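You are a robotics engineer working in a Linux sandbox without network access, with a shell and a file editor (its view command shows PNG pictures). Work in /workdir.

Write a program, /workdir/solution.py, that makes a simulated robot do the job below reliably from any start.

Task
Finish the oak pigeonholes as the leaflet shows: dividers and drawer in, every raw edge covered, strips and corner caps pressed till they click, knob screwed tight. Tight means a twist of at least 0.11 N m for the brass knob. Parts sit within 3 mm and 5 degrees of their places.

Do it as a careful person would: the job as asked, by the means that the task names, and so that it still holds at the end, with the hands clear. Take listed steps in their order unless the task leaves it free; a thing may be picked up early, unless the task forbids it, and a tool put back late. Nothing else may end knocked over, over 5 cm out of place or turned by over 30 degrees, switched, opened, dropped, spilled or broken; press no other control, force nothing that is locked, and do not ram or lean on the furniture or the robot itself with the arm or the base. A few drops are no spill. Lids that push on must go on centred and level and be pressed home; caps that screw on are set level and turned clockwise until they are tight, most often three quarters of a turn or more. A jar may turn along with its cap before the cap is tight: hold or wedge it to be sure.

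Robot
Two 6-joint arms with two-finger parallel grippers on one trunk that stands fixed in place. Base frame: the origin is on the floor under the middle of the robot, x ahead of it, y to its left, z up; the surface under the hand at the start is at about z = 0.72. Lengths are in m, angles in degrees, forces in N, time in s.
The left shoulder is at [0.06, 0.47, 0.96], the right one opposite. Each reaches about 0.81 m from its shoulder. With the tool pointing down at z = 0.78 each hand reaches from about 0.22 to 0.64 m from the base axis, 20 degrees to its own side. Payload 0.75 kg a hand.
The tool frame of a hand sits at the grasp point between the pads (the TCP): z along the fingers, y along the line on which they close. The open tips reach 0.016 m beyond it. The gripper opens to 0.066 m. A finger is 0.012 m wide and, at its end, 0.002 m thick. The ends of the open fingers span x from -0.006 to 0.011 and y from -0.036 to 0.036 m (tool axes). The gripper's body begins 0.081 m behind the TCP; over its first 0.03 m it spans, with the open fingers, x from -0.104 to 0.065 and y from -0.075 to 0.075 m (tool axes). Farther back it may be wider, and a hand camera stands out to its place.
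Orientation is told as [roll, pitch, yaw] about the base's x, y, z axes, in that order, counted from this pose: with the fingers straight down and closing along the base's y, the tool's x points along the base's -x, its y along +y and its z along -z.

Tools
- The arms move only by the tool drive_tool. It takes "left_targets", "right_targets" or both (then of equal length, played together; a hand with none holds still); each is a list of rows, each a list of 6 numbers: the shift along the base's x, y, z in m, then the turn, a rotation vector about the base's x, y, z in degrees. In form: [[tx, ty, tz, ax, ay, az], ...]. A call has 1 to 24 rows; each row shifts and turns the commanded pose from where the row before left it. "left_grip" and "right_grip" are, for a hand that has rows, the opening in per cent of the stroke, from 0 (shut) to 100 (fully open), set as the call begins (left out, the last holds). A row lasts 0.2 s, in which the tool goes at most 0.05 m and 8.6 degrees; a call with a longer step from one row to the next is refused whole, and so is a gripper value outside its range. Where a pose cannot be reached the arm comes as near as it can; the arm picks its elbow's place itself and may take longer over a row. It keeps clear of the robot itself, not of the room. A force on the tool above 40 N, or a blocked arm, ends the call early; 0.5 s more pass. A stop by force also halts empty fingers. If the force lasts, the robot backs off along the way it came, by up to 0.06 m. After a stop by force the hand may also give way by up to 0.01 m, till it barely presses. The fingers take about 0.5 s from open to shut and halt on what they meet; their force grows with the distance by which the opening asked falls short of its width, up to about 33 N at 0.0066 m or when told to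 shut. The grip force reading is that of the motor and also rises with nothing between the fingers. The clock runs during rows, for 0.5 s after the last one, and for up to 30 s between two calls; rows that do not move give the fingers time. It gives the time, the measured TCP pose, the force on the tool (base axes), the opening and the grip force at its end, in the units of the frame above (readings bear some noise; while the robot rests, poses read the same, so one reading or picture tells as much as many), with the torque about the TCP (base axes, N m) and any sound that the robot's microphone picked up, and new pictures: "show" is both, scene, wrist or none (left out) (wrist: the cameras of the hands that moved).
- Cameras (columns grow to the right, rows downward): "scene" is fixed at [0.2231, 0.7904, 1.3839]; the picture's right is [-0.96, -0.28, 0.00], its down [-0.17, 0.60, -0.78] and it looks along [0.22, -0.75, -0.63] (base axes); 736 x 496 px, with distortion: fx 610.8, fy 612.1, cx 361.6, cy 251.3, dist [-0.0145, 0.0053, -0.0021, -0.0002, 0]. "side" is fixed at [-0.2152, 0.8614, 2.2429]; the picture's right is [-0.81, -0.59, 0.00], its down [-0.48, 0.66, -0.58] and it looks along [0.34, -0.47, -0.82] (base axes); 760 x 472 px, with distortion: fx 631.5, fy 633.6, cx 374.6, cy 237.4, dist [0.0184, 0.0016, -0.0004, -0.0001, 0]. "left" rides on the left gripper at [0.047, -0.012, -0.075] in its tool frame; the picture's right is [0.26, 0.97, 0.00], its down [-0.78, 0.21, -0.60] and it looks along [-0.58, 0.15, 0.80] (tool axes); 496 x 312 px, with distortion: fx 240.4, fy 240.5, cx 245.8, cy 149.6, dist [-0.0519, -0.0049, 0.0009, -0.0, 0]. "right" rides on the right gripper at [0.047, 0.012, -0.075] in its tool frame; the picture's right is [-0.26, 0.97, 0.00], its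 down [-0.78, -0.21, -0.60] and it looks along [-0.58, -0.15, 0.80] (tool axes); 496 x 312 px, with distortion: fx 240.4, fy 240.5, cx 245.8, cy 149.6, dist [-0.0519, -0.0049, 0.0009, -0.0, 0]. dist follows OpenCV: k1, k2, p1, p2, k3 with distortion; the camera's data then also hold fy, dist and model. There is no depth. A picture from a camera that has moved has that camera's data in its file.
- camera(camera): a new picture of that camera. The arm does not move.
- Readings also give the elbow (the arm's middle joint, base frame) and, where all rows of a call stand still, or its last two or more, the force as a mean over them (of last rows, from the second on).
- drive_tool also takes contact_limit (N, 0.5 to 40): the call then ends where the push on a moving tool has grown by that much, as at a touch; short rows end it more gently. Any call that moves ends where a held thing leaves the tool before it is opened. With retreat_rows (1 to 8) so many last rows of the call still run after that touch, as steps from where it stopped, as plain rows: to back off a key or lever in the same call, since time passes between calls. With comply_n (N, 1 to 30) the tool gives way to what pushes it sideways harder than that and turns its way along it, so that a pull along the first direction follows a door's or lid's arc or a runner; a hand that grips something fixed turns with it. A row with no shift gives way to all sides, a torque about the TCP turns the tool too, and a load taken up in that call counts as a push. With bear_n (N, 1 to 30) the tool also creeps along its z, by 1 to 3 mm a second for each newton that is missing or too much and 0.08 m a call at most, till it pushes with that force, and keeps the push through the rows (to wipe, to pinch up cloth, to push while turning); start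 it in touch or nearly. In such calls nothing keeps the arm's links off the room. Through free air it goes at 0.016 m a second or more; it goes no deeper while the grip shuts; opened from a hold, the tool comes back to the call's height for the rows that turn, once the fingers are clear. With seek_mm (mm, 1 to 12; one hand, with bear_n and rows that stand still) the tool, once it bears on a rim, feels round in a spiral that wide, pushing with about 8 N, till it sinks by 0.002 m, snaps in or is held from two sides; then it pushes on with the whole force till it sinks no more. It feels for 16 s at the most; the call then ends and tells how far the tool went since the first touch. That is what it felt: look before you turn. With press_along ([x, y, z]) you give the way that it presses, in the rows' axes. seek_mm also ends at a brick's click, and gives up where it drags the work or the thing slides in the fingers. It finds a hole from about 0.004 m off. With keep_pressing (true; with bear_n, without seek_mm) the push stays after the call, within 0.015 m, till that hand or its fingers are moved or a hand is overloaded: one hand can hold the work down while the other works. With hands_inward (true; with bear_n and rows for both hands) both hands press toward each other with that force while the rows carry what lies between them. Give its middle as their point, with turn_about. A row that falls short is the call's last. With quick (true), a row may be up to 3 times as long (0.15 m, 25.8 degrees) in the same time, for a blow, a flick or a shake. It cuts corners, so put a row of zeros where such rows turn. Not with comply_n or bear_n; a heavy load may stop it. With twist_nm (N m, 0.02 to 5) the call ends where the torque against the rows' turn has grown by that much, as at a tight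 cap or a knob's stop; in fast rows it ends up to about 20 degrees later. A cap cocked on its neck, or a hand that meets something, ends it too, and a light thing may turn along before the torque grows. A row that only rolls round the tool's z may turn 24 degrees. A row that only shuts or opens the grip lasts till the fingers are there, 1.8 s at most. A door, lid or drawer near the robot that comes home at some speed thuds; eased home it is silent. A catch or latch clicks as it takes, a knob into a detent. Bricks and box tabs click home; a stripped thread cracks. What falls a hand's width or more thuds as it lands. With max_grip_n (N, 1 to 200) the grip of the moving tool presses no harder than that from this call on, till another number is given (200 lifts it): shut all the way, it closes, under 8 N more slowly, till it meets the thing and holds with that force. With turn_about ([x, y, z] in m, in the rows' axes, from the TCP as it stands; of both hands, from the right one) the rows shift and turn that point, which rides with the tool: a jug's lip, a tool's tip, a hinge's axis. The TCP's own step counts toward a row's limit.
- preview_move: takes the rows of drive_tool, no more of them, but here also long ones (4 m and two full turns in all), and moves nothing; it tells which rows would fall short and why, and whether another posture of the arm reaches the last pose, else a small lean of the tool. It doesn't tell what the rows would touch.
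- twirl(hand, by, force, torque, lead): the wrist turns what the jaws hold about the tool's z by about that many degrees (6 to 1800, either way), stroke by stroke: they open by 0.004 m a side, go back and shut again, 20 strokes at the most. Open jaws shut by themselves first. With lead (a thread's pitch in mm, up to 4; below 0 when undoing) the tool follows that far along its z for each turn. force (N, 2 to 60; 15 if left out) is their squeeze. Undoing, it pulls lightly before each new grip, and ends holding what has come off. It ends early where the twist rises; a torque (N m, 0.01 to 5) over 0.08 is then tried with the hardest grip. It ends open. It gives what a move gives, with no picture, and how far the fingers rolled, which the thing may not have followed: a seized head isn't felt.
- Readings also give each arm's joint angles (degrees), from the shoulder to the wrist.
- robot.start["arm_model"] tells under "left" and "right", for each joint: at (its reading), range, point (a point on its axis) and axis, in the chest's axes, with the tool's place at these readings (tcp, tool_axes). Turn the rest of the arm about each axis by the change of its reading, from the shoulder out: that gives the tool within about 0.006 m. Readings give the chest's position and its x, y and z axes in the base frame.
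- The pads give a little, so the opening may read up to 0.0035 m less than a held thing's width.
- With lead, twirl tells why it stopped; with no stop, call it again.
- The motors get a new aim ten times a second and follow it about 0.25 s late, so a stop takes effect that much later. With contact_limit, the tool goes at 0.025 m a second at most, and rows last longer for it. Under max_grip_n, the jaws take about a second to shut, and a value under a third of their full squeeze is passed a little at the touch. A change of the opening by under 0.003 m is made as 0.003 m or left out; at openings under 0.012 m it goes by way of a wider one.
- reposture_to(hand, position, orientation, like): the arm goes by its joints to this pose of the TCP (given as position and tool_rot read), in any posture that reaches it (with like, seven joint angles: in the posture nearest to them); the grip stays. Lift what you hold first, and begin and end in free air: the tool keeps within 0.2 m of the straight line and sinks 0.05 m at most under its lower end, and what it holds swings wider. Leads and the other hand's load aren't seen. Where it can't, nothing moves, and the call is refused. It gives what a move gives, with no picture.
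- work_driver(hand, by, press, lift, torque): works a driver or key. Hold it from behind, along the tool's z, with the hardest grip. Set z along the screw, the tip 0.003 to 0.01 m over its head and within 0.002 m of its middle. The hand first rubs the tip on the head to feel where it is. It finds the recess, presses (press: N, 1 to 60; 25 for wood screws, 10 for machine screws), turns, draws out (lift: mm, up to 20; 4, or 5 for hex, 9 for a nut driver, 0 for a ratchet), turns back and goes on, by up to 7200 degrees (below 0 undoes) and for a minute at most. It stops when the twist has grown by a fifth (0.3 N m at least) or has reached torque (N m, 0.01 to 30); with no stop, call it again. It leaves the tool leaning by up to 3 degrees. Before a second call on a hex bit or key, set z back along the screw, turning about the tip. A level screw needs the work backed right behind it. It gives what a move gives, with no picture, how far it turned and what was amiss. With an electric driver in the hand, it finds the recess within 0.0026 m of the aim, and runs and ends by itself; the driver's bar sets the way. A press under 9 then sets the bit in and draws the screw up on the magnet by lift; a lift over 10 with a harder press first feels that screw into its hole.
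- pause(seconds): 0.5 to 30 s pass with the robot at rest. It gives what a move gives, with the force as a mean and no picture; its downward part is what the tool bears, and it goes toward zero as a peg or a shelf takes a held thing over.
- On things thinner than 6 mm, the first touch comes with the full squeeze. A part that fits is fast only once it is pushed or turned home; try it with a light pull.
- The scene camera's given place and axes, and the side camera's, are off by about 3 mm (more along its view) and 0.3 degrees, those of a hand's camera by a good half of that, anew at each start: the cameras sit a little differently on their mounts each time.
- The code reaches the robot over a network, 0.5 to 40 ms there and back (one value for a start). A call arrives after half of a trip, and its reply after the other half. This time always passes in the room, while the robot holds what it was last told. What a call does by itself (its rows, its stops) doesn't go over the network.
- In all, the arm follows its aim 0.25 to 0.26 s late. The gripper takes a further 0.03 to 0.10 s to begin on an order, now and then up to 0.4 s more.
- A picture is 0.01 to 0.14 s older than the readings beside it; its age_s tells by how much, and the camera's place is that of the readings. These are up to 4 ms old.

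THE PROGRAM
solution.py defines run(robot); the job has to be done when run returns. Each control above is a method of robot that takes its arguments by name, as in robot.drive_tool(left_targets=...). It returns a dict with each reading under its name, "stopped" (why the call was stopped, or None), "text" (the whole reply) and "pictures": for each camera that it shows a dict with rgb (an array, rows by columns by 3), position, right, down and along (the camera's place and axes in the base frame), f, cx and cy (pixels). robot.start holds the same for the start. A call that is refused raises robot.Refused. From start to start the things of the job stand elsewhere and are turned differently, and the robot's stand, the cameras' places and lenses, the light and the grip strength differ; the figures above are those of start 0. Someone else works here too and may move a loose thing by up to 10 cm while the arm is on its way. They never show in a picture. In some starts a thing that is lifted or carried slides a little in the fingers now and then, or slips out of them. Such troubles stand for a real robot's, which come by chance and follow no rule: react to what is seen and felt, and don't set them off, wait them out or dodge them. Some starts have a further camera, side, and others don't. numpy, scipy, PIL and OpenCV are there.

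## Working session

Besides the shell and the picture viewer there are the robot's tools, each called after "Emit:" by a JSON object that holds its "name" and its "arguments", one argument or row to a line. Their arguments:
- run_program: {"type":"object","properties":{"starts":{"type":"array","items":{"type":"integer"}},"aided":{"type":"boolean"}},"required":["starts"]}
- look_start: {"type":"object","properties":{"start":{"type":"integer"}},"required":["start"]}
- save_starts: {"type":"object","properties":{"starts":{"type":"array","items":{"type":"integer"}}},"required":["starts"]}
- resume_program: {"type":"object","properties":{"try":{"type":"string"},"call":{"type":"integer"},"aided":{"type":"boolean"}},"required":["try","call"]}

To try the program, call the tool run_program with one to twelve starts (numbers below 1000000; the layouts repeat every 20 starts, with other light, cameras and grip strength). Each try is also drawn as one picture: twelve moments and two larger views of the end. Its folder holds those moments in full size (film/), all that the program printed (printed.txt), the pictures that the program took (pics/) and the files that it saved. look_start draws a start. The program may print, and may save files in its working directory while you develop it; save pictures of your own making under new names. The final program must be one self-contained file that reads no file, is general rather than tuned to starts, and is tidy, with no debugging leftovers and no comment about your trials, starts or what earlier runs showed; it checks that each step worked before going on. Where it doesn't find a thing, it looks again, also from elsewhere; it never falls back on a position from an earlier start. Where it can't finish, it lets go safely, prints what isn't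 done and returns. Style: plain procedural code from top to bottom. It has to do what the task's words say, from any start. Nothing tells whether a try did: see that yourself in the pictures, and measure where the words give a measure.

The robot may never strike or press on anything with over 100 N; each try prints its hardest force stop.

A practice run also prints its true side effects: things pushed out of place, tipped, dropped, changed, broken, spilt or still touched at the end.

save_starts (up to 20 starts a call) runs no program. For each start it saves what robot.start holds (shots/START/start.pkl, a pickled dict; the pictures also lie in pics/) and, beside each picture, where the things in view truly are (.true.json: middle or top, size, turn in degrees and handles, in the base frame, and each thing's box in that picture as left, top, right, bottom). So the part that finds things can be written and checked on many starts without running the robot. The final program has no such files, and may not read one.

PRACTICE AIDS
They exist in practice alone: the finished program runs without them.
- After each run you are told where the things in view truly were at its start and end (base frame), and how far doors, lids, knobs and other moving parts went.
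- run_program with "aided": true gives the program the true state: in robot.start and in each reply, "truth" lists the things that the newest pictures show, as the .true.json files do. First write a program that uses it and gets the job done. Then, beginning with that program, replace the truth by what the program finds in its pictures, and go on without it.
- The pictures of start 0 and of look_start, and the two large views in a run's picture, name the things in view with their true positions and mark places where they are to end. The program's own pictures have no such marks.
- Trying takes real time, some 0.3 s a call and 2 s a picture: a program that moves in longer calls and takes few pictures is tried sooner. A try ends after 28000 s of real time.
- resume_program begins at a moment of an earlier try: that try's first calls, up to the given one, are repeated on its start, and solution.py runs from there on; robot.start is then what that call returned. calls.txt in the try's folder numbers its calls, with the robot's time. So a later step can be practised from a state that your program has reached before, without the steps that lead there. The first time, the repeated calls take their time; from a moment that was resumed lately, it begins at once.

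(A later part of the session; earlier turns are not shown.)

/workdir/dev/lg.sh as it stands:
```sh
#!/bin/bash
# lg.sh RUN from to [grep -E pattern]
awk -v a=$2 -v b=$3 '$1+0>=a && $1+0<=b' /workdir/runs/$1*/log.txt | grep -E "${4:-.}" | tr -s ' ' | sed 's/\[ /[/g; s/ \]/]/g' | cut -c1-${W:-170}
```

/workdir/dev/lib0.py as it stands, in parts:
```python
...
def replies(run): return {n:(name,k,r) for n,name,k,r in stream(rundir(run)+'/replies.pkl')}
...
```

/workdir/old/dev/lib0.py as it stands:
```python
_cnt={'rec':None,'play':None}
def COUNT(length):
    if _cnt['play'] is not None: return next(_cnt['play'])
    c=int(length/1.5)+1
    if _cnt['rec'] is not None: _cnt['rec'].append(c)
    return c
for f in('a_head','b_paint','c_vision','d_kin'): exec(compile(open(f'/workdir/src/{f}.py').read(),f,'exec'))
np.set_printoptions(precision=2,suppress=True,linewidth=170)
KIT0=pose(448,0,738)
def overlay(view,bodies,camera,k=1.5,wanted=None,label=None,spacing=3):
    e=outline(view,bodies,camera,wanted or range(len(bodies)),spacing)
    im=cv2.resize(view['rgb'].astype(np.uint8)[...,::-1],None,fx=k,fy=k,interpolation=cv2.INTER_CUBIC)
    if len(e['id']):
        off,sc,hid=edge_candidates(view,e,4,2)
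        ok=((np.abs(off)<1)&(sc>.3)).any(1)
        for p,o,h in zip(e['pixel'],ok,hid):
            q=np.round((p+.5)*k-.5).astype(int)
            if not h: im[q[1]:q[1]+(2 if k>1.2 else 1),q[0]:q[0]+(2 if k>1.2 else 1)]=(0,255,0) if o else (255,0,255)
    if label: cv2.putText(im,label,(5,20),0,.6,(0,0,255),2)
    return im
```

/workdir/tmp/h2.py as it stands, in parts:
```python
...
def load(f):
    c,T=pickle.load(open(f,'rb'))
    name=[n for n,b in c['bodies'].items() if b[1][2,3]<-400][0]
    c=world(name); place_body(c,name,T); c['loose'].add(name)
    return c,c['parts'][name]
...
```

```bash
cd /workdir; cat runs/042_start94/printed.txt | tail -20; ls runs/042_start94; W=200 dev/lg.sh 042_start94 0 9999 | tail -40
```

```text
Looking for the right upright afresh, as the right upright slipped out of the left hand.
Looking for the right upright afresh, as the right upright is nowhere to be seen.
Looking for the right upright afresh, as the right upright is nowhere to be seen.
FAIL right upright )
<run_path>.Trouble: no hand can take the right upright to its place

Stopped: no hand can take the right upright to its place. Not done: right upright, middle divider, right divider, left divider, far right cap, far left cap, near left cap, near right cap, far strip, near strip, right wall strip, left wall strip, left upright strip, right upright strip, right divider strip, left divider strip, middle divider strip, drawer, knob, tightening the knob.
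calls.txt
film
film.png
log.txt
pics
printed.txt
replies.pkl
solution.py
states.pkl
157 move left [-0.15 0.52 0.36 0.18 0.32 0.03]
158 hand left [0.04 -0.04 -0.01 0. 0. 0.01] 28 35 BAD
159 move left [1.61 0.29 -0.75 0.21 -0.12 -0.01]
160 hand left [-0.02 0.67 0.63 -0.01 -0.03 -0.01] 530 610 
160 search right upright [-100.82 -3.53 84. 0. 0. 90.04] 0 0
160 search right upright [-101.95 -3.49 84. 0. 0. -90.1] 4 7
160 search right upright [-100.82 26.85 84. 0. 0. 90.04] 0 0
160 search right upright [-101.36 26.65 84. 0. 0. -90.53] 3 6
160 search right upright [-100.82 13.04 84. 0. 0. 90.04] 0 0
160 search right upright [-101.82 13.03 84. 0. 0. -90.22] 5 9
160 search right upright [-102.2 -18.72 84. 0. 0. 90.04] 0 0
160 search right upright [-102.2 -18.72 84. 0. 0. -89.96] 0 0
160 search right upright [-107.72 7.52 84. 0. 0. 90.04] 0 0
160 search right upright [-104.75 7.52 84. -0. -0. -87.92] 4 8
161 move left [1. -2.17 -4.57 -0.24 0.58 0.13]
162 hand left [0.62 -0.04 0.06 -0.09 0.04 0.01] 414 510 
162 search right upright [2.76 141.48 84. 0. 0. 0.] 0 0
162 search right upright [2.76 141.48 84. 0. 0. 180.] 0 0
162 search right upright [-2.76 141.48 84. 0. 0. 0.] 0 0
162 search right upright [-2.76 141.48 84. 0. 0. 180.] 0 0
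162 search right upright [-12.43 141.48 84. 0. 0. 0.] 0 0
162 search right upright [-12.43 141.48 84. 0. 0. 180.] 0 0
162 search right upright [11.05 141.48 84. 0. 0. 0.] 0 0
162 search right upright [11.05 141.48 84. 0. 0. 180.] 0 0
162 search right upright [15.27 142.74 84.01 0.08 0.01 0.68] 19 33
162 search right upright [15.16 142.3 84. 0. -0.02 179.81] 19 32
162 == CHECK found right upright clock 443.7 real 1064 cpu 94
162 FAILED Traceback (most recent call last):
 File "solution.py", line 2314, in fit_part
 try: _fit(cell,part)
 ~~~~^^^^^^^^^^^
 File "solution.py", line 2035, in fit_part
 plan = carry(cell, part)
 File "solution.py", line 2006, in carry
 raise Trouble(f"no hand can take the {name} to its place")
<run_path>.Trouble: no hand can take the right upright to its place
162 == CHECK failed right upright clock 443.7 real 1071 cpu 101
162 == CHECK failed clock 443.7 real 1071 cpu 101
164 move left [-0.58 2.38 2.99 0.27 0.15 -0.03]
166 move right [-0.4 0.81 0.41 0.01 -0.01 -0.13]
```

```bash
cd /workdir; W=220 dev/lg.sh 042_start94 30 85 | grep -v "search right" | head -90
```

```text
30 guide [-0.86 -0.41 -11.5 0. 0. -0.02] [-0.64 -0.74 -13.43 0.21 0.29 -0.17] [-0.5, 2.3, -0.2]
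31 hand left [0.35 -0.53 0.17 -0.12 -0.01 0.01] 416 448 
31 held [-0.46 0.07 0.62 0.48 -0.68 -0.49] 172 244 | far [-0.57 0.14 0.74 0.4 -0.72 -0.44] 174 245 
31 entered left upright 13.7
32 guide [0. 1.35 -19.7 0. 0. -0.05] [-0.74 0.09 -18.19 -0.08 0.02 0.04] [0.1, -1.6, 0.4]
33 guide [0.02 1.89 -24.16 0. 0. -0.05] [-0.37 0.25 -22.3 -0.08 0.03 0.01] [0.1, -0.6, 0.1]
34 guide [-0.19 0.88 -28.25 0. 0. -0.03] [0.44 0.09 -27.91 0.01 0.14 0.01] [-4.7, 5.6, -1.3]
35 guide [0.02 0.39 -52.68 0. 0. -0.02] [0.74 0.44 -51.31 -0.02 -0.03 0.02] [0.7, -0.8, 0.4]
36 guide [0.4 -0.01 -76.27 0. 0. -0.02] [0.57 0.45 -74.47 -0.15 0.02 -0.08] [1.0, -1.7, 0.9]
37 guide [0.47 -0.12 -84.5 0. 0. 0.03] [0.3 0.49 -82.8 -0.26 0.03 -0.17] [1.7, -0.6, 0.8]
38 guide [0. 0. -84.] [-0.11 0.68 -84.01 -0.08 0.24 0.] [-3.0, 2.9, 0.8]
39 guide [0. 0. -84.] [-0.07 0.68 -84.01 0.01 0.34 0.04] [-4.3, 4.5, -1.7]
41 move left [0.84 0.1 4.04 -0.13 -0.2 0.31]
41 == CHECK left upright clock 65.7 real 192 cpu 9
41 PLAN right upright ('left', 36, 0, 0, 0, 180) 3.37 ('left', 36, 0, 0, 0, 180) False
42 move left [0.23 -0.39 1.9 -0.09 -0.15 0.29]
43 hand left [0.15 -0.05 -0.31 0.03 0.06 0.01] 320 335 
43 see right upright [0.04 0.01 -0.02 0. -0.05 0.01] 187 197
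43 see drawer [0. 0. 0. 0. 0. 0.] 0 0
44 move left [0.59 -0.65 0.78 -0.15 -0.12 -0.03]
45 hand left [-0.09 0.15 0.17 0.01 -0.04 0.05] 324 337 
45 see right upright [-0.05 0.02 -0.04 -0.01 -0.05 -0.01] 228 238
45 see drawer [0. 0. 0. 0. 0. 0.] 0 0
46 move left [-0.39 0.1 0.53 -0.06 0.23 -0.41]
47 hand left [-0.01 -0.27 0.07 -0.04 0.01 0.06] 313 366 
48 grip right upright 15.4 of 16 [-0.54 0.25 -0.14 -0.12 0.1 -0.36]
49 move left [-1.18 0.34 -2.18 0.06 0.07 0.12]
50 move left [-0.79 -1.56 -1.17 -0.08 0.25 -0.16]
51 hand left [0.38 0.68 -0.06 0.06 -0.13 -0.22] 449 474 
51 held [0.57 -0.2 1.5 -0.59 0.59 -0.] 129 256 | far [-0.37 0.06 5.38 0.14 -0.04 -0.02] 239 273 SLID
52 *** drive_tool ['stopped in row 6 (left hand): the held thing left the tool; the commanded pose is now the measured one']
52 TROUBLE the right upright slipped out of the left hand
53 move left [0.04 1.49 -2.95 0. 0.4 0.02]
54 hand left [0.61 -0.01 -0.07 -0.08 -0.08 0.04] 288 318 
55 move left [-0.6 -0.73 -2.09 0.21 0.42 -0.02]
56 hand left [-0. 0.17 0.08 -0.01 0.04 0.13] 102 131 
57 move left [-0.01 1.08 -1.24 0.2 0.41 -0.05]
58 hand left [0.25 0. -0.1 0.01 -0.02 -0.03] 229 257 
59 move left [0.46 -0.6 -0.11 -0.12 -0.07 0.26]
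60 hand left [0.38 -0.08 -0.54 -0.04 -0.05 0.01] 265 284 
61 move left [-0.63 -0.16 -1.5 0.08 0.18 -0.29]
62 hand left [-0.15 0.07 0.34 -0.03 0.02 0.07] 72 111 
63 move left [-1.56 0.21 0.6 0.28 0.07 0.2]
64 hand left [0.64 0.13 -0.35 0.07 -0.13 -0.07] 389 420 
65 move left [-0.74 -0.21 0.77 -0.12 -0.12 0.08]
66 hand left [-0.2 0.23 0.09 -0.01 0.01 -0.02] 101 102 
67 move left [0.99 -0.36 -0.69 -0.29 0.09 0.07]
68 hand left [-0.27 -0.01 0.2 -0. 0.03 0.] 85 86 
69 move left [0.31 1.29 -0.26 0.45 0.54 -0.12]
70 hand left [-0.01 -0.03 -0.05 0.01 -0.01 0.] 28 34 BAD
71 move left [0.53 -0.79 -1.02 0.16 0.55 -0.1]
72 hand left [0.07 0.23 -0.04 0.06 0.02 -0.01] 486 601 
73 move left [1.97 -0.33 -0.96 -0.24 0.12 0.08]
74 hand left [0. -0.29 -0.24 0.04 -0.08 -0.11] 404 495 
75 move left [-1.34 -0.82 0.1 0.47 -0.06 -0.09]
76 hand left [-0.09 -0.49 -0.03 -0.02 0.08 -0.] 725 815 
77 move left [-0.61 -0.65 2.69 -0.08 -0.03 0.17]
78 move right [-1.45 1.34 -1.4 -0.22 0.11 0.24]
79 hand right [0.15 -0.37 0.2 0.09 -0.04 -0.04] 854 896 
80 move right [0.54 -0.61 -0.55 -0.11 0.31 0.15]
81 hand right [-0.11 0.69 0.64 0.09 -0.02 -0.1] 1036 1081 
82 move right [1.08 -0.66 0.59 -0.22 0.39 -0.12]
83 hand right [-0.45 0.28 -0.59 -0.03 0.08 0.04] 930 1064 
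84 move right [0.15 1.83 -0.77 -0.24 -0.29 0.2]
85 hand right [0.49 -0.65 0.51 -0.07 0.02 0.01] 381 487 
```

```bash
cd /workdir; cat runs/042_start101/printed.txt | tail; grep -n "CHECK\|TROUBLE\|\*\*\*" runs/042_start101/log.txt | cut -c1-220 | head -40
```

```text
Looking for the left divider afresh, as the left divider slipped out of the left hand.
Looking for the left divider afresh, as no hand can take the left divider to its place.
Looking for the left divider afresh, as no hand can take the left divider to its place.
FAIL left divider ")
<run_path>.Trouble: no hand can take the left divider to its place

Stopped: no hand can take the left divider to its place. Not done: left divider, far right cap, far left cap, near left cap, near right cap, far strip, near strip, right wall strip, left wall strip, left upright strip, right upright strip, right divider strip, left divider strip, middle divider strip, drawer, knob, tightening the knob.
56:43 == CHECK left upright clock 69.3 real 201 cpu 11
79:60 == CHECK staged right upright clock 99.3 real 266 cpu 15
152:115 == CHECK right upright clock 192.9 real 511 cpu 23
192:145 == CHECK middle divider clock 241.7 real 618 cpu 26
215:162 == CHECK staged right divider clock 271.6 real 675 cpu 30
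256:193 == CHECK right divider clock 324.0 real 810 cpu 35
272:205 *** drive_tool ['stopped in row 15 (left hand): the held thing left the tool; the commanded pose is now the measured one']
273:205 TROUBLE the left divider slipped out of the left hand
447:238 == CHECK found left divider clock 443.6 real 1007 cpu 62
500:248 == CHECK found left divider clock 467.4 real 1044 cpu 69
501:248 == CHECK staged left divider clock 467.4 real 1044 cpu 69
594:266 == CHECK found left divider clock 511.9 real 1115 cpu 82
595:266 == CHECK staged left divider clock 511.9 real 1115 cpu 82
596:266 TROUBLE no hand can take the left divider to its place
645:274 == CHECK found left divider clock 537.9 real 1158 cpu 94
646:274 TROUBLE no hand can take the left divider to its place
695:282 == CHECK found left divider clock 563.6 real 1203 cpu 106
706:282 == CHECK failed left divider clock 563.6 real 1210 cpu 112
707:282 == CHECK failed clock 563.6 real 1210 cpu 112
```

```bash
cd /workdir; W=220 dev/lg.sh 042_start101 193 207 | head -40; cat > tmp/r1.py <<'E'
import sys,pickle
def stream(path):
    with open(path,'rb') as f:
        while True:
            try: yield pickle.load(f)
            except (EOFError,pickle.UnpicklingError): return
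run=sys.argv[1]; a,b=int(sys.argv[2]),int(sys.argv[3]); h=sys.argv[4]
for n,name,k,r in stream(f'/workdir/runs/{run}/replies.pkl'):
    if a<=n<=b: print(n,len(k.get(h+'_targets',[])),k.get(h+'_grip'),r['clock'],r[h+'_position'],r[h+'_grip_width'],r[h+'_grasp_force'],r[h+'_force'],r['stopped'],list(r['pictures']))
E
python3 tmp/r1.py 042_start94 46 58 left; echo; python3 tmp/r1.py 042_start101 198 209 left; cat dev/view.py
```

```text
193 move right [1.77 0.15 1.3 -0.02 -0.24 0.08]
193 == CHECK right divider clock 324.0 real 810 cpu 35
193 PLAN left divider ('left', 29, 180, 15, -15, 0) 4.19 ('left', 29, 180, 15, -15, 0) True
194 move right [0.4 2.29 0.04 -0.14 -0.35 0.09]
196 move left [-0.82 -1.19 -0.4 0.08 0.19 0.34]
197 hand left [-0.48 -0.13 -0.18 0.12 -0.02 0.07] 214 240 
197 see left divider [0.03 -0.02 -0.01 0.01 0.03 0.05] 94 108
197 see drawer [-0.21 -1.29 0.38 -0.1 -0.09 1.22] 184 214
198 move left [-0.27 -0.43 -0.88 0.09 0.01 -0.04]
199 hand left [-0.22 0.02 0.03 0.01 0.04 -0.01] 150 186 
199 see left divider [-0.03 0. -0.01 -0. 0.05 -0.05] 107 140
199 see drawer [0.09 0.15 0.27 0.1 0.07 -0.04] 180 233
200 move left [-1.21 0.19 0.29 -0.02 0.01 -0.14]
201 hand left [-0.25 -0.23 -0.2 0.03 0.08 -0.03] 147 185 
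202 move left [-0.55 0.6 -0.69 0.06 0.28 -0.07]
203 grip left divider 11.0 of 12 [-0.36 0.59 -0.69 0.06 0.28 -0.07]
204 move left [-0.02 0.67 -0.69 0.15 0.08 0.05]
205 *** drive_tool ['stopped in row 15 (left hand): the held thing left the tool; the commanded pose is now the measured one']
205 TROUBLE the left divider slipped out of the left hand
206 move left [1.42 -0.65 -1.67 0.12 -0.29 -0.34]
207 hand left [0.56 0.78 -0.38 -0.01 -0.07 0.15] 163 169 
207 search left divider [39.89 383.02 84.01 -0.01 -0. -0.31] 12 67
207 search left divider [39.87 383.03 84.01 -0. 0.01 179.83] 12 64
207 search left divider [-24.14 383. 84.01 0. 0. 0.22] 15 88
207 search left divider [-24.75 383.02 84.01 -0. 0.01 -179.84] 15 89
207 search left divider [33.34 383. 84.01 -0.01 -0. -0.34] 13 69
207 search left divider [33.28 383.01 84.01 -0. 0.01 179.74] 13 67
207 search left divider [19.47 383.04 84.01 -0. -0. 0.] 12 70
207 search left divider [18.96 383.05 84.01 0. -0.01 -179.93] 12 66
207 search left divider [-13.8 383.05 84.01 0. 0. -0.06] 14 86
207 search left divider [-14.21 383.08 84.01 -0. 0.01 -179.87] 15 83
46 9 None 74.8 [0.506, 0.3261, 0.7911] 0.0304 0.0 [0.1, -0.6, 2.3] None []
47 1 None 75.5 [0.5059, 0.3262, 0.791] 0.0304 0.1 [0.5, -0.8, 1.0] None ['left']
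48 1 0.0 76.8 [0.506, 0.3263, 0.7906] 0.0154 33.1 [1.6, -1.8, 8.4] None []
49 6 None 78.5 [0.5047, 0.3264, 0.8084] 0.0154 32.7 [0.3, -0.1, -4.5] None []
50 19 None 82.8 [0.2982, -0.0187, 0.902] 0.0154 32.8 [0.0, -1.3, 0.1] None []
51 1 None 83.5 [0.2982, -0.0186, 0.9017] 0.0154 32.5 [-0.1, -1.3, 0.9] None ['left']
52 6 None 86.1 [0.2992, -0.017, 0.8354] 0.0 23.7 [0.5, -0.3, 1.9] stopped in row 6 (left hand): the held thing left the tool; the commanded pose is now the measured one []
53 16 100.0 90.4 [0.4112, 0.3534, 1.0195] 0.0004 0.1 [1.5, 0.1, -3.7] None []
54 1 None 91.1 [0.4113, 0.3534, 1.0197] 0.0004 0.2 [1.6, -1.6, -2.5] None ['left']
55 11 100.0 95.3 [0.4658, 0.4106, 1.0202] 0.0004 0.0 [-3.2, -0.1, -1.7] None []
56 1 None 96.0 [0.4659, 0.4106, 1.0203] 0.0004 0.1 [-2.8, -0.7, -2.1] None ['left']
57 18 100.0 102.3 [0.4206, 0.2738, 1.0215] 0.0004 0.0 [-4.4, 2.7, -3.5] None []
58 1 None 103.6 [0.4214, 0.2735, 1.0212] 0.0004 0.1 [-2.2, 2.3, -1.6] None ['left']

198 3 None 342.7 [0.4627, 0.2728, 0.8407] 0.0259 0.1 [0.5, -1.1, 1.8] None []
199 1 None 343.4 [0.4627, 0.2729, 0.8406] 0.0259 0.0 [0.6, -0.9, 2.5] None ['left']
200 8 None 346.1 [0.462, 0.2733, 0.7988] 0.0259 0.1 [0.7, -1.0, 1.8] None []
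201 1 None 346.8 [0.4619, 0.2734, 0.7986] 0.0259 0.1 [0.8, -0.8, 2.0] None ['left']
202 2 None 348.1 [0.4624, 0.2735, 0.7979] 0.0259 0.1 [-5.9, 1.9, 0.6] None []
203 1 0.0 349.0 [0.4626, 0.2735, 0.7979] 0.011 31.5 [-5.4, 2.5, 1.2] None []
204 6 None 350.7 [0.4625, 0.2742, 0.8172] 0.011 30.8 [-0.3, -1.1, -3.6] None []
205 20 None 354.9 [0.4607, 0.1478, 0.9445] 0.0 24.1 [-0.4, 0.5, -0.2] stopped in row 15 (left hand): the held thing left the tool; the commanded pose is now the measured one []
206 17 100.0 359.3 [0.362, 0.3147, 1.0202] 0.066 0.0 [4.0, -2.5, 1.2] None []
207 1 None 360.0 [0.362, 0.3147, 1.0201] 0.066 0.0 [4.4, -2.5, 0.8] None ['left']
208 11 100.0 364.2 [0.4234, 0.3665, 1.0216] 0.066 0.2 [-4.8, 0.7, -2.3] None []
209 1 None 365.0 [0.4235, 0.3665, 1.0217] 0.066 0.0 [-4.5, -0.4, -2.0] None ['left']
import sys; sys.path.insert(0,'/workdir/dev')
from lib0 import *
run=sys.argv[1]; k=float(sys.argv[2]); cols=int(sys.argv[3]); Rp=replies(run); S=states(run); ims=[]
args=sys.argv[4:]
crop=None
if args and args[0].startswith('crop='): crop=[int(x) for x in args.pop(0)[5:].split(',')]
ids=[]
for a in args:
    raw=a.endswith('r'); a=a.rstrip('r')
    if '-' in a:
        lo,hi=map(int,a.split('-')); ids+=[(n,raw) for n in sorted(Rp) if lo<=n<=hi and Rp[n][2]['pictures']]
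    else: ids.append((int(a),raw))
for n,raw in ids:
    for h,p in Rp[n][2]['pictures'].items():
        if raw or n not in S or h not in('left','right'):
            im=cv2.resize(p['rgb'][...,::-1],None,fx=k,fy=k,interpolation=cv2.INTER_CUBIC)
        else:
            c=fatten(S[n]); a=c['arms'][h]
            im=overlay(hand_view(a,p),c['bodies'],tool_pose(a)@a['mount'],k)
        if crop: im=im[int(crop[1]*k):int(crop[3]*k),int(crop[0]*k):int(crop[2]*k)].copy()
        cv2.putText(im,f'{n}{h[0]}',(5,20),0,.6,(0,0,255),2); ims.append(im)
grid(ims,cols)
```

```bash
cd /workdir; cat src/e_track.py
```

```text
# ---------------------------------------------------------------- where the hands really are

BASE, OFFSETS, MOUNT, LOCAL = (slice(i, i + 6) for i in range(0, 24, 6))
LOCAL_SPREAD = spread(0.6, 0.6, 0.6, 0.14, 0.14, 0.14)
SLACKER = spread(1.6, 1, 2, 0.8, 4, 1.2)
FINGER_HULLS = [np.array([(-1.5, 0, 16), (8.3, 0, 16), (8.3, 2, 16), (-1.5, 2, 16), (-28, 7, -60), (-28, 30, -60),
                          (22, 6, -50), (22, 30, -50)], float),
                np.array([(x, y, z) for x, z in ((20, -44), (31, -52), (31, -66), (0, -66)) for y in (7, 30)], float)]
FINGER_LINES = np.array([[(-2.64, 0.22, 12), (-19.39, 4.78, -35)], [(9.03, 3.45, 12), (18.52, 23.6, -35)]])
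TIP, TIP_EDGE = np.array([3.4, 0.0, 15.8]), np.array([8.5, 0.0, 15.8])


def new_arm(start, hand):
    """An arm's readings, and the errors that lie between them and its true pose in the kit's frame."""
    geometry, tool = arm_geometry(start, hand), read_tool(start, hand)
    joints = inverse(geometry, tool, np.array(start[hand + "_joint angles"])[JOINTS])[0]
    cov = spread(6, 6, 6, 0.4, 0.4, 0.4, 0.5, 0.7, 0.9, 2, 2, 1.5, 1.2, 1.2, 1.8, 0.2, 0.2, 0.2, 0, 0, 0, 0, 0, 0)
    cov[LOCAL, LOCAL] = LOCAL_SPREAD
    return {"hand": hand, "geometry": geometry, "joints": joints, "width": start[hand + "_grip_width"] * 1000,
            "base": pose(), "offsets": np.zeros(6), "local": np.zeros(6), "cov": cov,
            "mount": inv(tool) @ read_picture(start["pictures"][hand])["stated"],
            "aim": forward(geometry, joints + droop(geometry, joints))[0], "slack": np.zeros(6),
            "target": None, "force": np.zeros(3), "held": None, "grasp": pose(), "grasped": pose(), "play": None,
            "failed": []}


def tool_pose(arm):
    return arm["base"] @ forward(arm["geometry"], arm["joints"] + arm["offsets"])[0] @ from_step(arm["local"])


def joints_for(arm, target, near):
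    """The joint readings at which the tool truly has this pose, and by how much they miss it."""
    wanted = inv(arm["base"]) @ target @ inv(from_step(arm["local"]))
    joints, miss = inverse(arm["geometry"], wanted, near + arm["offsets"])
    return joints - arm["offsets"], miss


def take_readings(cell, reply):
    """Follows both arms to their new readings; what was learnt for one spot fades as a hand leaves it."""
    cell["reply"] = reply
    heard = str(reply.get("heard") or "")
    cell["clicks"] += heard.count("snap") - heard.count("pop")
    for hand, arm in cell["arms"].items():
        tool = read_tool(reply, hand)
        moved = gap(tool, forward(arm["geometry"], arm["joints"])[0])
        kept = np.exp(-np.linalg.norm(moved[:3]) / 250 - np.linalg.norm(moved[3:]) / 60 - 0.01)
        arm["joints"] = inverse(arm["geometry"], tool, np.array(reply[hand + "_joint angles"])[JOINTS])[0]
        arm["width"] = reply[hand + "_grip_width"] * 1000
        arm["local"] *= kept
        arm["cov"][LOCAL] *= kept
        arm["cov"][:, LOCAL] *= kept
        arm["cov"][LOCAL, LOCAL] += (1 - kept ** 2) * LOCAL_SPREAD
        if arm["held"]:
            place_body(cell, arm["held"], tool_pose(arm) @ arm["grasp"])


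def place_body(cell, name, T):
    cell["bodies"][name] = (cell["bodies"][name][0], T)


def without(bodies, name):
    return {other: body for other, body in bodies.items() if other != name}


def camera_errors(arm):
    """How each of the arm's errors moves its camera, as a step in the camera's frame."""
    T, J, _ = forward(arm["geometry"], arm["joints"] + arm["offsets"])
    from_tool = step_map(inv(arm["mount"]))
    in_tool = np.r_[T[:3, :3].T @ J[:3], T[:3, :3].T @ J[3:]]
    return np.c_[step_map(inv(tool_pose(arm) @ arm["mount"])), from_tool @ in_tool, np.eye(6), from_tool]


def correct_arm(arm, H, step, info):
    """Spreads a measured step over the arm's errors (a Kalman update)."""
    cov, prior = arm["cov"], H @ arm["cov"] @ H.T
    info = np.linalg.solve(np.eye(6) + info @ spread(0.15, 0.15, 0.15, 0.05, 0.05, 0.05), info)
    change = cov @ H.T @ np.linalg.solve(prior, step)
    cov -= cov @ H.T @ np.linalg.solve(np.eye(6) + info @ prior, info) @ H @ cov
    arm["cov"] = (cov + cov.T) / 2
    arm["base"] = from_step(change[BASE]) @ arm["base"]
    arm["offsets"] += change[OFFSETS]
    arm["mount"] = arm["mount"] @ from_step(change[MOUNT])
    arm["local"] += change[LOCAL]


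def finger_points(arm, points, side):
    """Points of one finger in the camera's frame."""
    return apply(inv(arm["mount"]), (points + (0, arm["width"] / 2, 0)) * (1, side, 1))


def hand_view(arm, picture):
    """A hand camera's picture with its own fingers masked."""
    view = read_picture(picture)
    fingers = np.zeros(view["robot"].shape, np.uint8)
    for side in (-1, 1):
        for hull in FINGER_HULLS:
            mixes = np.linspace(hull[:, None], hull[None], 5).reshape(-1, 3)
            pixels = project(view, finger_points(arm, mixes, side))
            cv2.fillConvexPoly(fingers, cv2.convexHull(np.round(pixels).astype(np.int32)), 1)
    return {**view, "hand": arm["hand"], "robot": np.maximum(view["robot"], cv2.dilate(fingers, np.ones((3, 3), np.uint8)))}


def calibrate_mount(arm, picture):
    """Finds how the camera sits on the hand from the outline of the fingers."""
    view = read_picture(picture)
    view["robot"][:] = 0
    for reach, tries in ((14, 60), (4, 0)):
        points, normals = [], []
        for side in (-1, 1):
            middle = project(view, finger_points(arm, FINGER_LINES.mean((0, 1)), side))
            for ends in FINGER_LINES:
                line = finger_points(arm, np.linspace(*ends, 30), side)
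                pixels = project(view, line)
                normal = np.gradient(pixels, axis=0)[:, ::-1] * (1, -1)
                normal *= np.sign(normal[15] @ (pixels[15] - middle)) / np.hypot(*normal.T)[:, None]
                points.append(line)
                normals.append(normal)
        points = np.concatenate(points)
        edges = {"point": points, "pixel": project(view, points), "normal": np.concatenate(normals),
                 "before": np.full(len(points), ROBOT), "after": np.full(len(points), TABLE)}
        offsets, scores, _ = edge_candidates(view, edges, reach, 3)
        step, info = solve_edges(-edge_jacobian(view, edges, pose()), offsets, scores, np.zeros(6),
                                 arm["cov"][MOUNT, MOUNT], tries)
        arm["mount"] = arm["mount"] @ from_step(step)
    correct_arm(arm, np.eye(24)[MOUNT], np.zeros(6), info / 4)


def locate_hand(cell, arm, view, wanted):
    """Corrects the arm's pose from a picture of things whose poses are known; tells whether they fitted."""
    H = camera_errors(arm)
    camera = tool_pose(arm) @ arm["mount"]
    step, info, fitted, shown = match(view, cell["bodies"], camera, wanted, camera, H @ arm["cov"] @ H.T, "camera")
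    good = fitted > max(30, 0.45 * shown)
    if good:
        correct_arm(arm, H, step, info)
    NOTE("hand", arm["hand"], step, fitted, shown, "" if good else "BAD")
    return good


def fit_held(cell, arm, view, grasp, prior):
    """The grasp near a given one at which the held part fits a hand's view, and how many edge points fit and show."""
    tool, name, viewer = tool_pose(arm), arm["held"], cell["arms"][view["hand"]]
    place_body(cell, name, tool @ grasp)
    camera = tool_pose(viewer) @ viewer["mount"]
    step, _, fitted, shown = match(view, cell["bodies"], camera, [name], tool @ pose(*TIP), prior, "bodies")
    return pose(*TIP) @ from_step(step) @ pose(*-TIP) @ grasp, fitted, shown


def locate_held(cell, arm, view):
    """Corrects where the held part sits in the fingers; it may have slid down or swung round in them."""
    down = -tool_pose(arm)[2, :3] * (1, 0, 1)
    slack = np.outer(np.r_[4 * down, 0, 0, 0], np.r_[4 * down, 0, 0, 0]) + arm["play"] * SLACKER
    near = fit_held(cell, arm, view, arm["grasped"], arm["play"])
    far = fit_held(cell, arm, view, arm["grasped"], slack)
    if max(near[1], far[1]) < 0.5 * near[2] and cell["parts"][arm["held"]]["depths"][0] > 12:
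        starts = (pose(*TIP + fall * down, 0, swing) @ pose(*-TIP) for fall, swing in product(range(-7, 29, 7), (-10, 0, 10)))
        far = max((fit_held(cell, arm, view, start @ arm["grasped"], slack) for start in starts), key=lambda fit: fit[1])
    slid = far[1] > max(near[1] + np.clip(0.4 * far[2], 12, 22), 0.5 * far[2])
    NOTE("held", to_step(pose(*-TIP) @ near[0] @ inv(arm["grasped"]) @ pose(*TIP)), *near[1:], "| far", to_step(pose(*-TIP) @ far[0] @ inv(arm["grasped"]) @ pose(*TIP)), *far[1:], "SLID" if slid else "")
    if slid:
        arm["grasp"] = arm["grasped"] = far[0]
    elif near[1] > 0.35 * near[2]:
        arm["grasp"] = near[0]
    place_body(cell, arm["held"], tool_pose(arm) @ arm["grasp"])
```

```bash
cd /workdir; cat src/g_plan.py
```

```text
# ---------------------------------------------------------------- planning how a part is carried

WRIST, KNUCKLES = np.array([0.0, 0.0, -200.0]), np.array([-12.0, 0.0, -69.0])
PLATE, PLATE_BERTH = np.array([67.0, 0.0, 748.0]), 226.0
EASY_REACH, FULL_REACH, WRISTS_APART = 555.0, 590.0, 170.0
JOINT_MARGINS = (15, 7, 15, 15, 15, 15)
PALM = np.array([(x, s * y, z) for x, y, z in ((-20, 75, -81), (20, 75, -81), (-104, 25, -81), (62, 28, -68))
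                 for s in (-1, 1)], float)
STAND = pose(-152, 0, 84, 90)
FREE_SPOTS = [(0, 350, 0), (40, 300, 0), (-30, 485, -18), (-30, -480, -18), (15, -480, -18), (90, -480, -18)]
OPEN_TO_TAKE, OPEN_TO_LEAVE, RUN_UP = 14.0, 9.0, 13.0
NARROWER = [(OPEN_TO_TAKE, 1), (9, 1), (6, 0.8), (5, 0.2)]


def lies_fallen(cell, name):
    return name in cell["loose"] and cell["parts"][name]["kind"] in SMALL


def raised(T, height):
    return pose(z=height) @ T


def to_shoulder(arm, T):
    """The way from the wrist to the shoulder when the tool has this pose."""
    return apply(arm["base"], arm["geometry"]["points"][1]) - apply(T, WRIST)


def posture_for(arm, T):
    """The arm's usual joint readings for a pose, and by how much they miss it."""
    joints, miss = joints_for(arm, T, np.array([40.0, 20.0, 80.0, 0.0, 70.0, 40.0]))
    joints[5] = (joints[5] + 180) % 360 - 180
    return joints, miss


def reaches(arm, T):
    """Whether the arm holds this pose with all joints well inside their ranges, and clear of the robot's own plate."""
    from_plate = (apply(inv(arm["base"]) @ T, KNUCKLES) - PLATE)[::2]
    if np.linalg.norm(to_shoulder(arm, T)) > FULL_REACH or np.linalg.norm(from_plate) < PLATE_BERTH:
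        return False
    (joints, miss), (low, high) = posture_for(arm, T), arm["geometry"]["range"].T
    return miss < 0.1 and joints[4] > 15 and np.all(np.minimum(joints - low, high - joints) > JOINT_MARGINS)


@lru_cache(maxsize=500)
def hand_points(width):
    """Points all through the hand at this opening, and the room that each is to be given."""
    hulls = [(hull + (0, min(width, 66) / 2, 0)) * (1, side, 1) for hull in FINGER_HULLS for side in (-1, 1)] + [PALM]
    points = np.concatenate([np.linspace(a, b, 20) for hull in hulls for i, a in enumerate(hull) for b in hull[:i]])
    return points, np.clip(0.5 + 0.15 * (TIP[2] - points[:, 2]), 0.5, 4.0)


def keeps_off(bodies, T, points, margin):
    """Whether points of the frame T all keep their margin from all bodies."""
    for shape, place in bodies.values():
        local = apply(inv(place) @ T, points)
        least, most = local.min(0) - np.max(margin), local.max(0) + np.max(margin)
        for lo, hi in shape["solids"]:
            if np.all(lo < most) and np.all(hi > least) and np.any(np.linalg.norm(local - np.clip(local, lo, hi), axis=1) < margin):
                return False
    return True


def hand_is_clear(bodies, T, width, care=1.0, berth=0.0):
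    """Whether the hand keeps off all bodies at this pose and opening."""
    points, margin = hand_points(round(width, 1))
    return keeps_off(bodies, T, points, care * margin + berth)


def room_to_take(cell, part, plan, start):
    """Whether the hand reaches the part and has room about it; notes in the plan how wide it is to open."""
    arm, T = cell["arms"][plan["hand"]], start @ inv(plan["grasp"])
    bodies = {**cell["bodies"], part["name"]: (part["shape"], start)}
    if not reaches(arm, T) or any(np.abs(gap(T, failed)).max() < 12 for failed in arm["failed"]):
        return False
    for spare, care in NARROWER if lies_fallen(cell, part["name"]) else NARROWER[:1]:
        if hand_is_clear(bodies, T, plan["width"] + spare, care):
            plan["opening"] = plan["width"] + spare
            return reaches(arm, raised(T, 50)) and hand_is_clear(without(bodies, part["name"]), T, plan["width"], care)
    return False


def entry_pose(part, plan, x, y, z, dip=0.0, roll=0.0, skew=0.0):
    """The part's pose with the leading corner of its foot this far from the corner of the hole's mouth.

    x and y count toward that corner; dip and roll are shares of the part's full tilt; skew is a turn in degrees.
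    """
    (sx, sy), (length, width, depth) = plan["lead"], part["foot"]
    corner = pose(yaw=plan["yaw"]) @ pose(sx * length / 2, sy * width / 2, -depth)
    pitch = dip * np.degrees(part["dip"] / part["size"][0])
    tilt = pose(sx * x, sy * y, z, 0, sx * pitch, -sy * roll * part["roll"])
    return raised(plan["seat"], part["travel"]) @ pose(yaw=skew) @ corner @ tilt @ inv(corner)


def room_to_seat(cell, part, plan):
    """Whether the arm reaches all poses in which the part is put in, and the hand keeps clear in them."""
    arm, to_tool, others = cell["arms"][plan["hand"]], inv(plan["grasp"]), without(cell["bodies"], part["name"])
    tilted = entry_pose(part, plan, 0, 0, part["entry"][0][2], 1, 1) @ to_tool
    leave = entry_pose(part, plan, 0, 0, -part["loose"]) @ to_tool
    return (all(reaches(arm, T) for T in (leave, raised(leave, part["loose"] + 10), raised(tilted, 25)))
            and hand_is_clear(others, leave, plan["width"] + OPEN_TO_LEAVE)
            and (part["kind"] not in CLICKING or hand_is_clear(others, raised(tilted, 1.5), plan["width"])))


def strain(arm, T):
    """How awkward a pose is for the arm: far out, or with the hand turned from the arm's own direction."""
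    way = to_shoulder(arm, T)
    return (max(np.linalg.norm(way) - EASY_REACH, 0) / 20) ** 2 + np.arctan2(way @ T[:3, 1], way @ T[:3, 0]) ** 2 / 5


def carrying_plans(cell, part, start, goal, hands):
    """Ways for one hand to take a part from a pose (None: from the other hand) to a goal, the easiest first."""
    length, plans = part["size"][0], []
    bulk = length * part["size"][1] * part["foot"][2]
    alongs = np.multiply(part["alongs"], length)
    leans = range(0, 60 if part["kind"] in ("cap", "knob") and part["name"] in cell["loose"] else 45, 5)
    for depth, yaw, lean, along in product(part["depths"], part["yaws"], leans, alongs):
        to_tool = pose(yaw=yaw) @ tool_at((along, 0, 6 * np.sin(np.radians(lean)) - depth), 0, lean)
        effort = (lean / 30) ** 2 + (along / length / 0.18) ** 2 + (bulk * along / 1.5e6) ** 2
        effort += (part["depths"][0] - depth) / 12
        for hand, turn in product(hands, part["turns"]):
            arm, seat = cell["arms"][hand], goal @ pose(yaw=turn)
            tools = [T @ to_tool for T in (start, raised(seat, part["travel"])) if T is not None]
            if all(np.linalg.norm(to_shoulder(arm, T)) < FULL_REACH for T in tools):
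                lead = np.where(to_shoulder(arm, tools[-1]) @ (seat @ pose(yaw=yaw))[:3, :2] > 0, 1, -1)
                lead[0] *= -1 if part["kind"] == "strip" else 1
                plans.append({"cost": effort + sum(strain(arm, T) for T in tools), "hand": hand, "grasp": inv(to_tool),
                              "width": part["size"][1], "depth": depth, "yaw": yaw, "seat": seat, "lead": lead,
                              "place": goal, "final": goal is part["home"]})
                plans[-1]["dev"] = (hand, depth, yaw, lean, round(along), turn)  # DEV
    return (plan for plan in sorted(plans, key=lambda plan: plan["cost"])
            if (start is None or room_to_take(cell, part, plan, start)) and room_to_seat(cell, part, plan))


def best_plan(cell, part, start, goal):
    return next(carrying_plans(cell, part, start, goal, list(cell["arms"])), None)


def odd_grips(part, up):
    """Tool poses in the part's frame that pinch it from about above, with the width there and the effort they take."""
    strip, points = part["kind"] == "strip", part["shape"]["points"] - HEAD[:3, 3]
    for angle, depth in product(range(0, 360, 90 if part["kind"] == "cap" else 15), (5.5, 3.8, 2, 0, -2.6, -4)):
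        across = (pose(roll=angle) if strip else pose(yaw=angle))[:3, 1]
        tilt, askew = abs(across @ up), strip and angle % 90 > 0
        if tilt > (0.15 if askew else 0.8):
            continue
        down = np.cross(across, np.cross(across, up)) / np.sqrt(1 - tilt ** 2)
        spans = [points[points @ down < level] @ across for level in (depth - 2, depth + 0.3)]
        if not len(spans[0]) or depth < 1 and not strip:
            continue
        tapering = np.ptp(spans[1]) > np.ptp(spans[0]) + 0.2
        square = HEAD @ pose(*depth * down + (spans[1].min() + spans[1].max()) / 2 * across)
        square[:3, :3] = np.c_[np.cross(across, down), across, down]
        for lean, along in product((0, 15, -15, 30, -30, 42, -42), off_middles(part)):
            effort = (tilt / 0.6) ** 2 + (lean / 30) ** 2 + (5.5 - depth) / 5 + 1.5 * askew + 3 * tapering + abs(along) / 50
            yield pose(along) @ square @ pose(pitch=lean) @ pose(*-TIP), np.ptp(spans[1]), effort, (angle, lean, round(along), depth)


def off_middles(part):
    """Where along its length a fallen part may be held, so that its middle is left to the other hand."""
    length = part["size"][0]
    alongs = {round(min(0.25 * length, 36)), round(length / 2 - 19)} if part["kind"] == "strip" else {0}
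    return sorted(alongs | {-along for along in alongs})


def lifting_plans(cell, part, start):
    """Ways to pick up a fallen part that lies at this pose, roughly the easiest first."""
    plans = [{"cost": effort + strain(arm, start @ to_tool), "hand": hand, "grasp": inv(to_tool), "width": width, "depth": 14, "dev": (hand, *dev)}
             for to_tool, width, effort, dev in odd_grips(part, start[2, :3]) for hand, arm in cell["arms"].items()]
    for plan in sorted(plans, key=lambda plan: plan["cost"]):
        if plan["cost"] < 13 and room_to_take(cell, part, plan, start):
            yield {**plan, "cost": plan["cost"] + (OPEN_TO_TAKE + plan["width"] - plan["opening"]) / 4}


def hands_fit_together(giving, taking):
    """Whether two hands can hold the same part, each with its own fingers shut or open."""
    if np.linalg.norm(apply(giving["grasp"] @ inv(taking["grasp"]), WRIST) - WRIST) < WRISTS_APART + 30:
        return False
    for spare in (0, 0), (0, OPEN_TO_TAKE), (OPEN_TO_TAKE, 0), (0, OPEN_TO_TAKE / 2), (OPEN_TO_TAKE / 2, 0):
        (one, _), (other, margin) = hand_points(giving["width"] + spare[0]), hand_points(taking["width"] + spare[1])
        apart = cKDTree(one).query(apply(giving["grasp"] @ inv(taking["grasp"]), other), distance_upper_bound=10)[0]
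        if np.any(apart < 2.5 + margin):
            return False
    return True


def resting_places(cell, part):
    """Where one hand can leave a part for the other: free-standing, or loose in a like part's empty place."""
    if part["kind"] == "divider":
        return [STAND]
    return [other["home"] for name, other in cell["parts"].items()
            if name not in cell["fitted"] and other is not part and other["size"] == part["size"]]


def plan_carry(cell, part, start):
    """The next leg of a part's way home from this pose, or None."""
    plans = [best_plan(cell, part, start, part["home"])]
    if not plans[0] or plans[0]["cost"] > 3.5:
        for place in resting_places(cell, part):
            first, second = best_plan(cell, part, start, place), best_plan(cell, part, place, part["home"])
            if first and second:
                plans.append({**first, "cost": first["cost"] + second["cost"] + 3})
    return min((plan for plan in plans if plan), key=lambda plan: plan["cost"], default=None)


def plan_hand_over(cell, part, start):
    """The plans by which one hand lifts a fallen part and the other takes it the right way up, or None."""
    goals = [place for place in resting_places(cell, part) if best_plan(cell, part, place, part["home"])]
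    takings = [plan for goal, hand in product([part["home"]] + goals, cell["arms"])
               for plan in islice(carrying_plans(cell, part, None, goal, [hand]), 30)]
    pairs = [pair for pair in product(islice(lifting_plans(cell, part, start), 60), takings) if pair[0]["hand"] != pair[1]["hand"]]
    pairs.sort(key=lambda pair: pair[0]["cost"] + pair[1]["cost"] + 3 * (not pair[1]["final"]))
    return next((pair for pair in pairs if hands_fit_together(*pair)), None)


def plan_legs(cell, part, start):
    """The plans by which a part is lifted from a pose and put in; a fallen one may have to be laid down elsewhere first."""
    plan = plan_carry(cell, part, start)
    if plan or not lies_fallen(cell, part["name"]):
        return plan, plan
    return plan_hand_over(cell, part, start) or (next(lifting_plans(cell, part, start), None), None)


def is_handy(lifting, plan):
    """Whether these plans for a fallen part are easy enough not to push it elsewhere first."""
    return bool(lifting) and (lifting is plan or lifting["cost"] < 7)


def free_places(cell, arm, part, lie):
    """Poses on clear ground at which the hand can lay its part down, the easiest first.

    A cap or the knob is laid the same way up as it lay, a strip with the hand upright.
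    """
    x, y, z = arm["grasp"][2, :3] * (0, -1, -1) if part["kind"] == "strip" else lie[2, :3]
    lie = pose(pitch=np.degrees(np.arctan2(-x, np.hypot(y, z))), roll=np.degrees(np.arctan2(y, z)))
    points, others, places = part["shape"]["points"], without(cell["bodies"], part["name"]), []
    for (x, y, ground), yaw in product(FREE_SPOTS, range(0, 360, 30)):
        T = pose(x, y, ground - apply(lie, points)[:, 2].min(), yaw) @ lie
        tool, (x, y, _) = T @ inv(arm["grasp"]), apply(T, points).T
        if (x.min() > -150 and np.abs(y).max() < 510 and reaches(arm, tool) and reaches(arm, raised(tool, 100))
                and keeps_off(others, raised(T, 3), points, 2) and keeps_off(others, raised(T, 21), points, 20)
                and hand_is_clear(others, tool, arm["width"] + OPEN_TO_LEAVE, 0.5)):
            places.append((strain(arm, tool), T))
    return [T for _, T in sorted(places, key=lambda place: place[0])]


def plan_lay_down(cell, arm, part, lie):
    """The free place from which the held part is most easily taken on, else the place where it lay."""
    def effort(T):
        lifting, plan = plan_legs(cell, part, T)
        return 99 if not plan else plan["cost"] + (lifting is not plan) * (lifting["cost"] + 3)

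    return min(free_places(cell, arm, part, lie)[:8], key=effort, default=lie)


def pushing_poses(cell, part, way, distance):
    """Hands and tool poses just behind a fallen part, from which the shut fingertips can push it this far along a way."""
    points, others = apply(cell["bodies"][part["name"]][1], part["shape"]["points"]), without(cell["bodies"], part["name"])
    rear = points[points @ way < (points @ way).min() + 3]
    spot = (rear.min(0) + rear.max(0)) / 2 - RUN_UP * way
    spot[2] = max(spot[2] - 4, points[:, 2].min() + 3)
    heading, touches = np.degrees(np.arctan2(way[1], way[0])), []
    for (hand, arm), turn, lean, spin in product(cell["arms"].items(), range(0, 360, 45), (0, 15, 30, 42), (90, -90, 0, 180)):
        tool = pose(*spot, heading + turn, -lean) @ pose(yaw=spin - turn) @ DOWN @ pose(*-TIP)
        touches.append((strain(arm, tool) + (lean / 30) ** 2 + (spin % 180 == 0), hand, tool))
    for _, hand, tool in sorted(touches, key=lambda touch: touch[0])[:150]:
        stages = [pose(*run * way) @ tool for run in np.linspace(0, distance + RUN_UP, 6)]
        stages += [raised(stages[0], 50), raised(stages[-1], 50)]
        if (hand_is_clear(cell["bodies"], tool, 0, 0.5)
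                and all(hand_is_clear(others, stage, 0) and reaches(cell["arms"][hand], stage) for stage in stages)):
            yield hand, tool


def plan_push(cell, part):
    """A hand, its pose and the shift by which it pushes a fallen part to where the fingers get round it, or None."""
    T, shape, strip = cell["bodies"][part["name"]][1], part["shape"], part["kind"] == "strip"
    core = apply(T, shape["points"] - 1.6 * shape["faces"].sum(1))[::3]
    headings = np.degrees(np.arctan2(T[1, 0], T[0, 0])) + np.array([0, 180]) if strip else range(0, 360, 30)
    for distance, heading in product((35, 55, 85), sorted(headings, key=lambda heading: np.cos(np.radians(heading)))):
        way = pose(yaw=heading)[:3, 0]
        swept = (core + np.linspace(0, distance, 12)[:, None, None] * way).reshape(-1, 3)
        if T[0, 3] + distance * way[0] < -140 or not keeps_off(without(cell["bodies"], part["name"]), pose(), swept, 0.01):
            continue
        touch, after = next(pushing_poses(cell, part, way, distance), None), pose(*distance * way) @ T
        if touch and is_handy(next(lifting_plans(cell, part, after), None), None) and is_handy(*plan_legs(cell, part, after)):
            return {"hand": touch[0], "tool": touch[1], "shift": (distance + RUN_UP) * way, "dev": ((distance * way).round(), apply(touch[1], TIP).round(), touch[1][:3, 2], touch[1][:3, 0])}
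    return None
```

```bash
cd /workdir; python3 dev/view.py 042_start94 1 3 47 51 54r 56r 58r 60r && cp tmp/m.png tmp/m1.png; python3 tmp/r1.py 042_start94 58 170 left | awk '{print $1,$3,$8,$9}' | tr '\n' ';'
```

```text
58 None 0.0004 0.1;59 100.0 0.0004 0.0;60 None 0.0004 0.0;61 100.0 0.0004 0.1;62 None 0.0004 0.1;63 100.0 0.0004 0.1;64 None 0.0004 0.1;65 100.0 0.0004 0.1;66 None 0.0004 0.2;67 100.0 0.0004 0.0;68 None 0.0004 0.1;69 100.0 0.0004 0.0;70 None 0.0004 0.1;71 100.0 0.0004 0.1;72 None 0.0004 0.1;73 100.0 0.0004 0.0;74 None 0.0004 0.0;75 100.0 0.0004 0.0;76 None 0.0004 0.0;77 None 0.0006 0.0;78 None 0.0006 0.1;79 None 0.0006 0.1;80 None 0.0006 0.0;81 None 0.0006 0.0;82 None 0.0006 0.1;83 None 0.0006 0.1;84 None 0.0006 0.1;85 None 0.0006 0.0;86 None 0.0006 0.1;87 None 0.0006 0.1;88 None 0.0006 0.1;89 None 0.0006 0.0;90 None 0.0006 0.0;91 None 0.0006 0.1;92 None 0.0006 0.0;93 None 0.0006 0.0;94 None 0.0006 0.1;95 None 0.0006 0.1;96 None 0.0006 0.0;97 100.0 0.0006 0.0;98 None 0.0006 0.1;99 100.0 0.0006 0.1;100 None 0.0006 0.0;101 100.0 0.0006 0.0;102 None 0.0006 0.1;103 100.0 0.0006 0.1;104 None 0.0006 0.1;105 100.0 0.0006 0.0;106 None 0.0006 0.2;107 100.0 0.0006 0.1;108 None 0.0006 0.1;109 100.0 0.0006 0.0;110 None 0.0006 0.0;111 100.0 0.0006 0.1;112 None 0.0006 0.0;113 100.0 0.0006 0.1;114 None 0.0006 0.1;115 100.0 0.0006 0.0;116 None 0.0006 0.0;117 100.0 0.0006 0.0;118 None 0.0006 0.0;119 100.0 0.0006 0.1;120 None 0.0006 0.1;121 None 0.0006 0.1;122 None 0.0006 0.1;123 None 0.0006 0.0;124 None 0.0006 0.0;125 None 0.0006 0.0;126 None 0.0006 0.0;127 None 0.0006 0.0;128 None 0.0006 0.1;129 None 0.0006 0.2;130 None 0.0006 0.0;131 None 0.0006 0.0;132 None 0.0006 0.0;133 None 0.0006 0.0;134 None 0.0006 0.0;135 None 0.0006 0.1;136 None 0.0006 0.1;137 None 0.0006 0.1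;138 None 0.0006 0.1;139 None 0.0006 0.1;140 None 0.0006 0.0;141 100.0 0.0006 0.0;142 None 0.0006 0.1;143 100.0 0.0006 0.0;144 None 0.0006 0.0;145 100.0 0.0006 0.0;146 None 0.0006 0.0;147 100.0 0.0006 0.0;148 None 0.0006 0.0;149 100.0 0.0006 0.1;150 None 0.0006 0.2;151 100.0 0.0006 0.0;152 None 0.0006 0.1;153 100.0 0.0006 0.1;154 None 0.0006 0.2;155 100.0 0.0006 0.1;156 None 0.0006 0.0;157 100.0 0.0006 0.0;158 None 0.0006 0.1;159 100.0 0.0006 0.1;160 None 0.0006 0.0;161 100.0 0.0006 0.0;162 None 0.0006 0.0;163 14.545454545454545 0.0006 0.0;164 None 0.0006 0.0;165 None 0.0006 0.1;166 None 0.0006 0.1;
```

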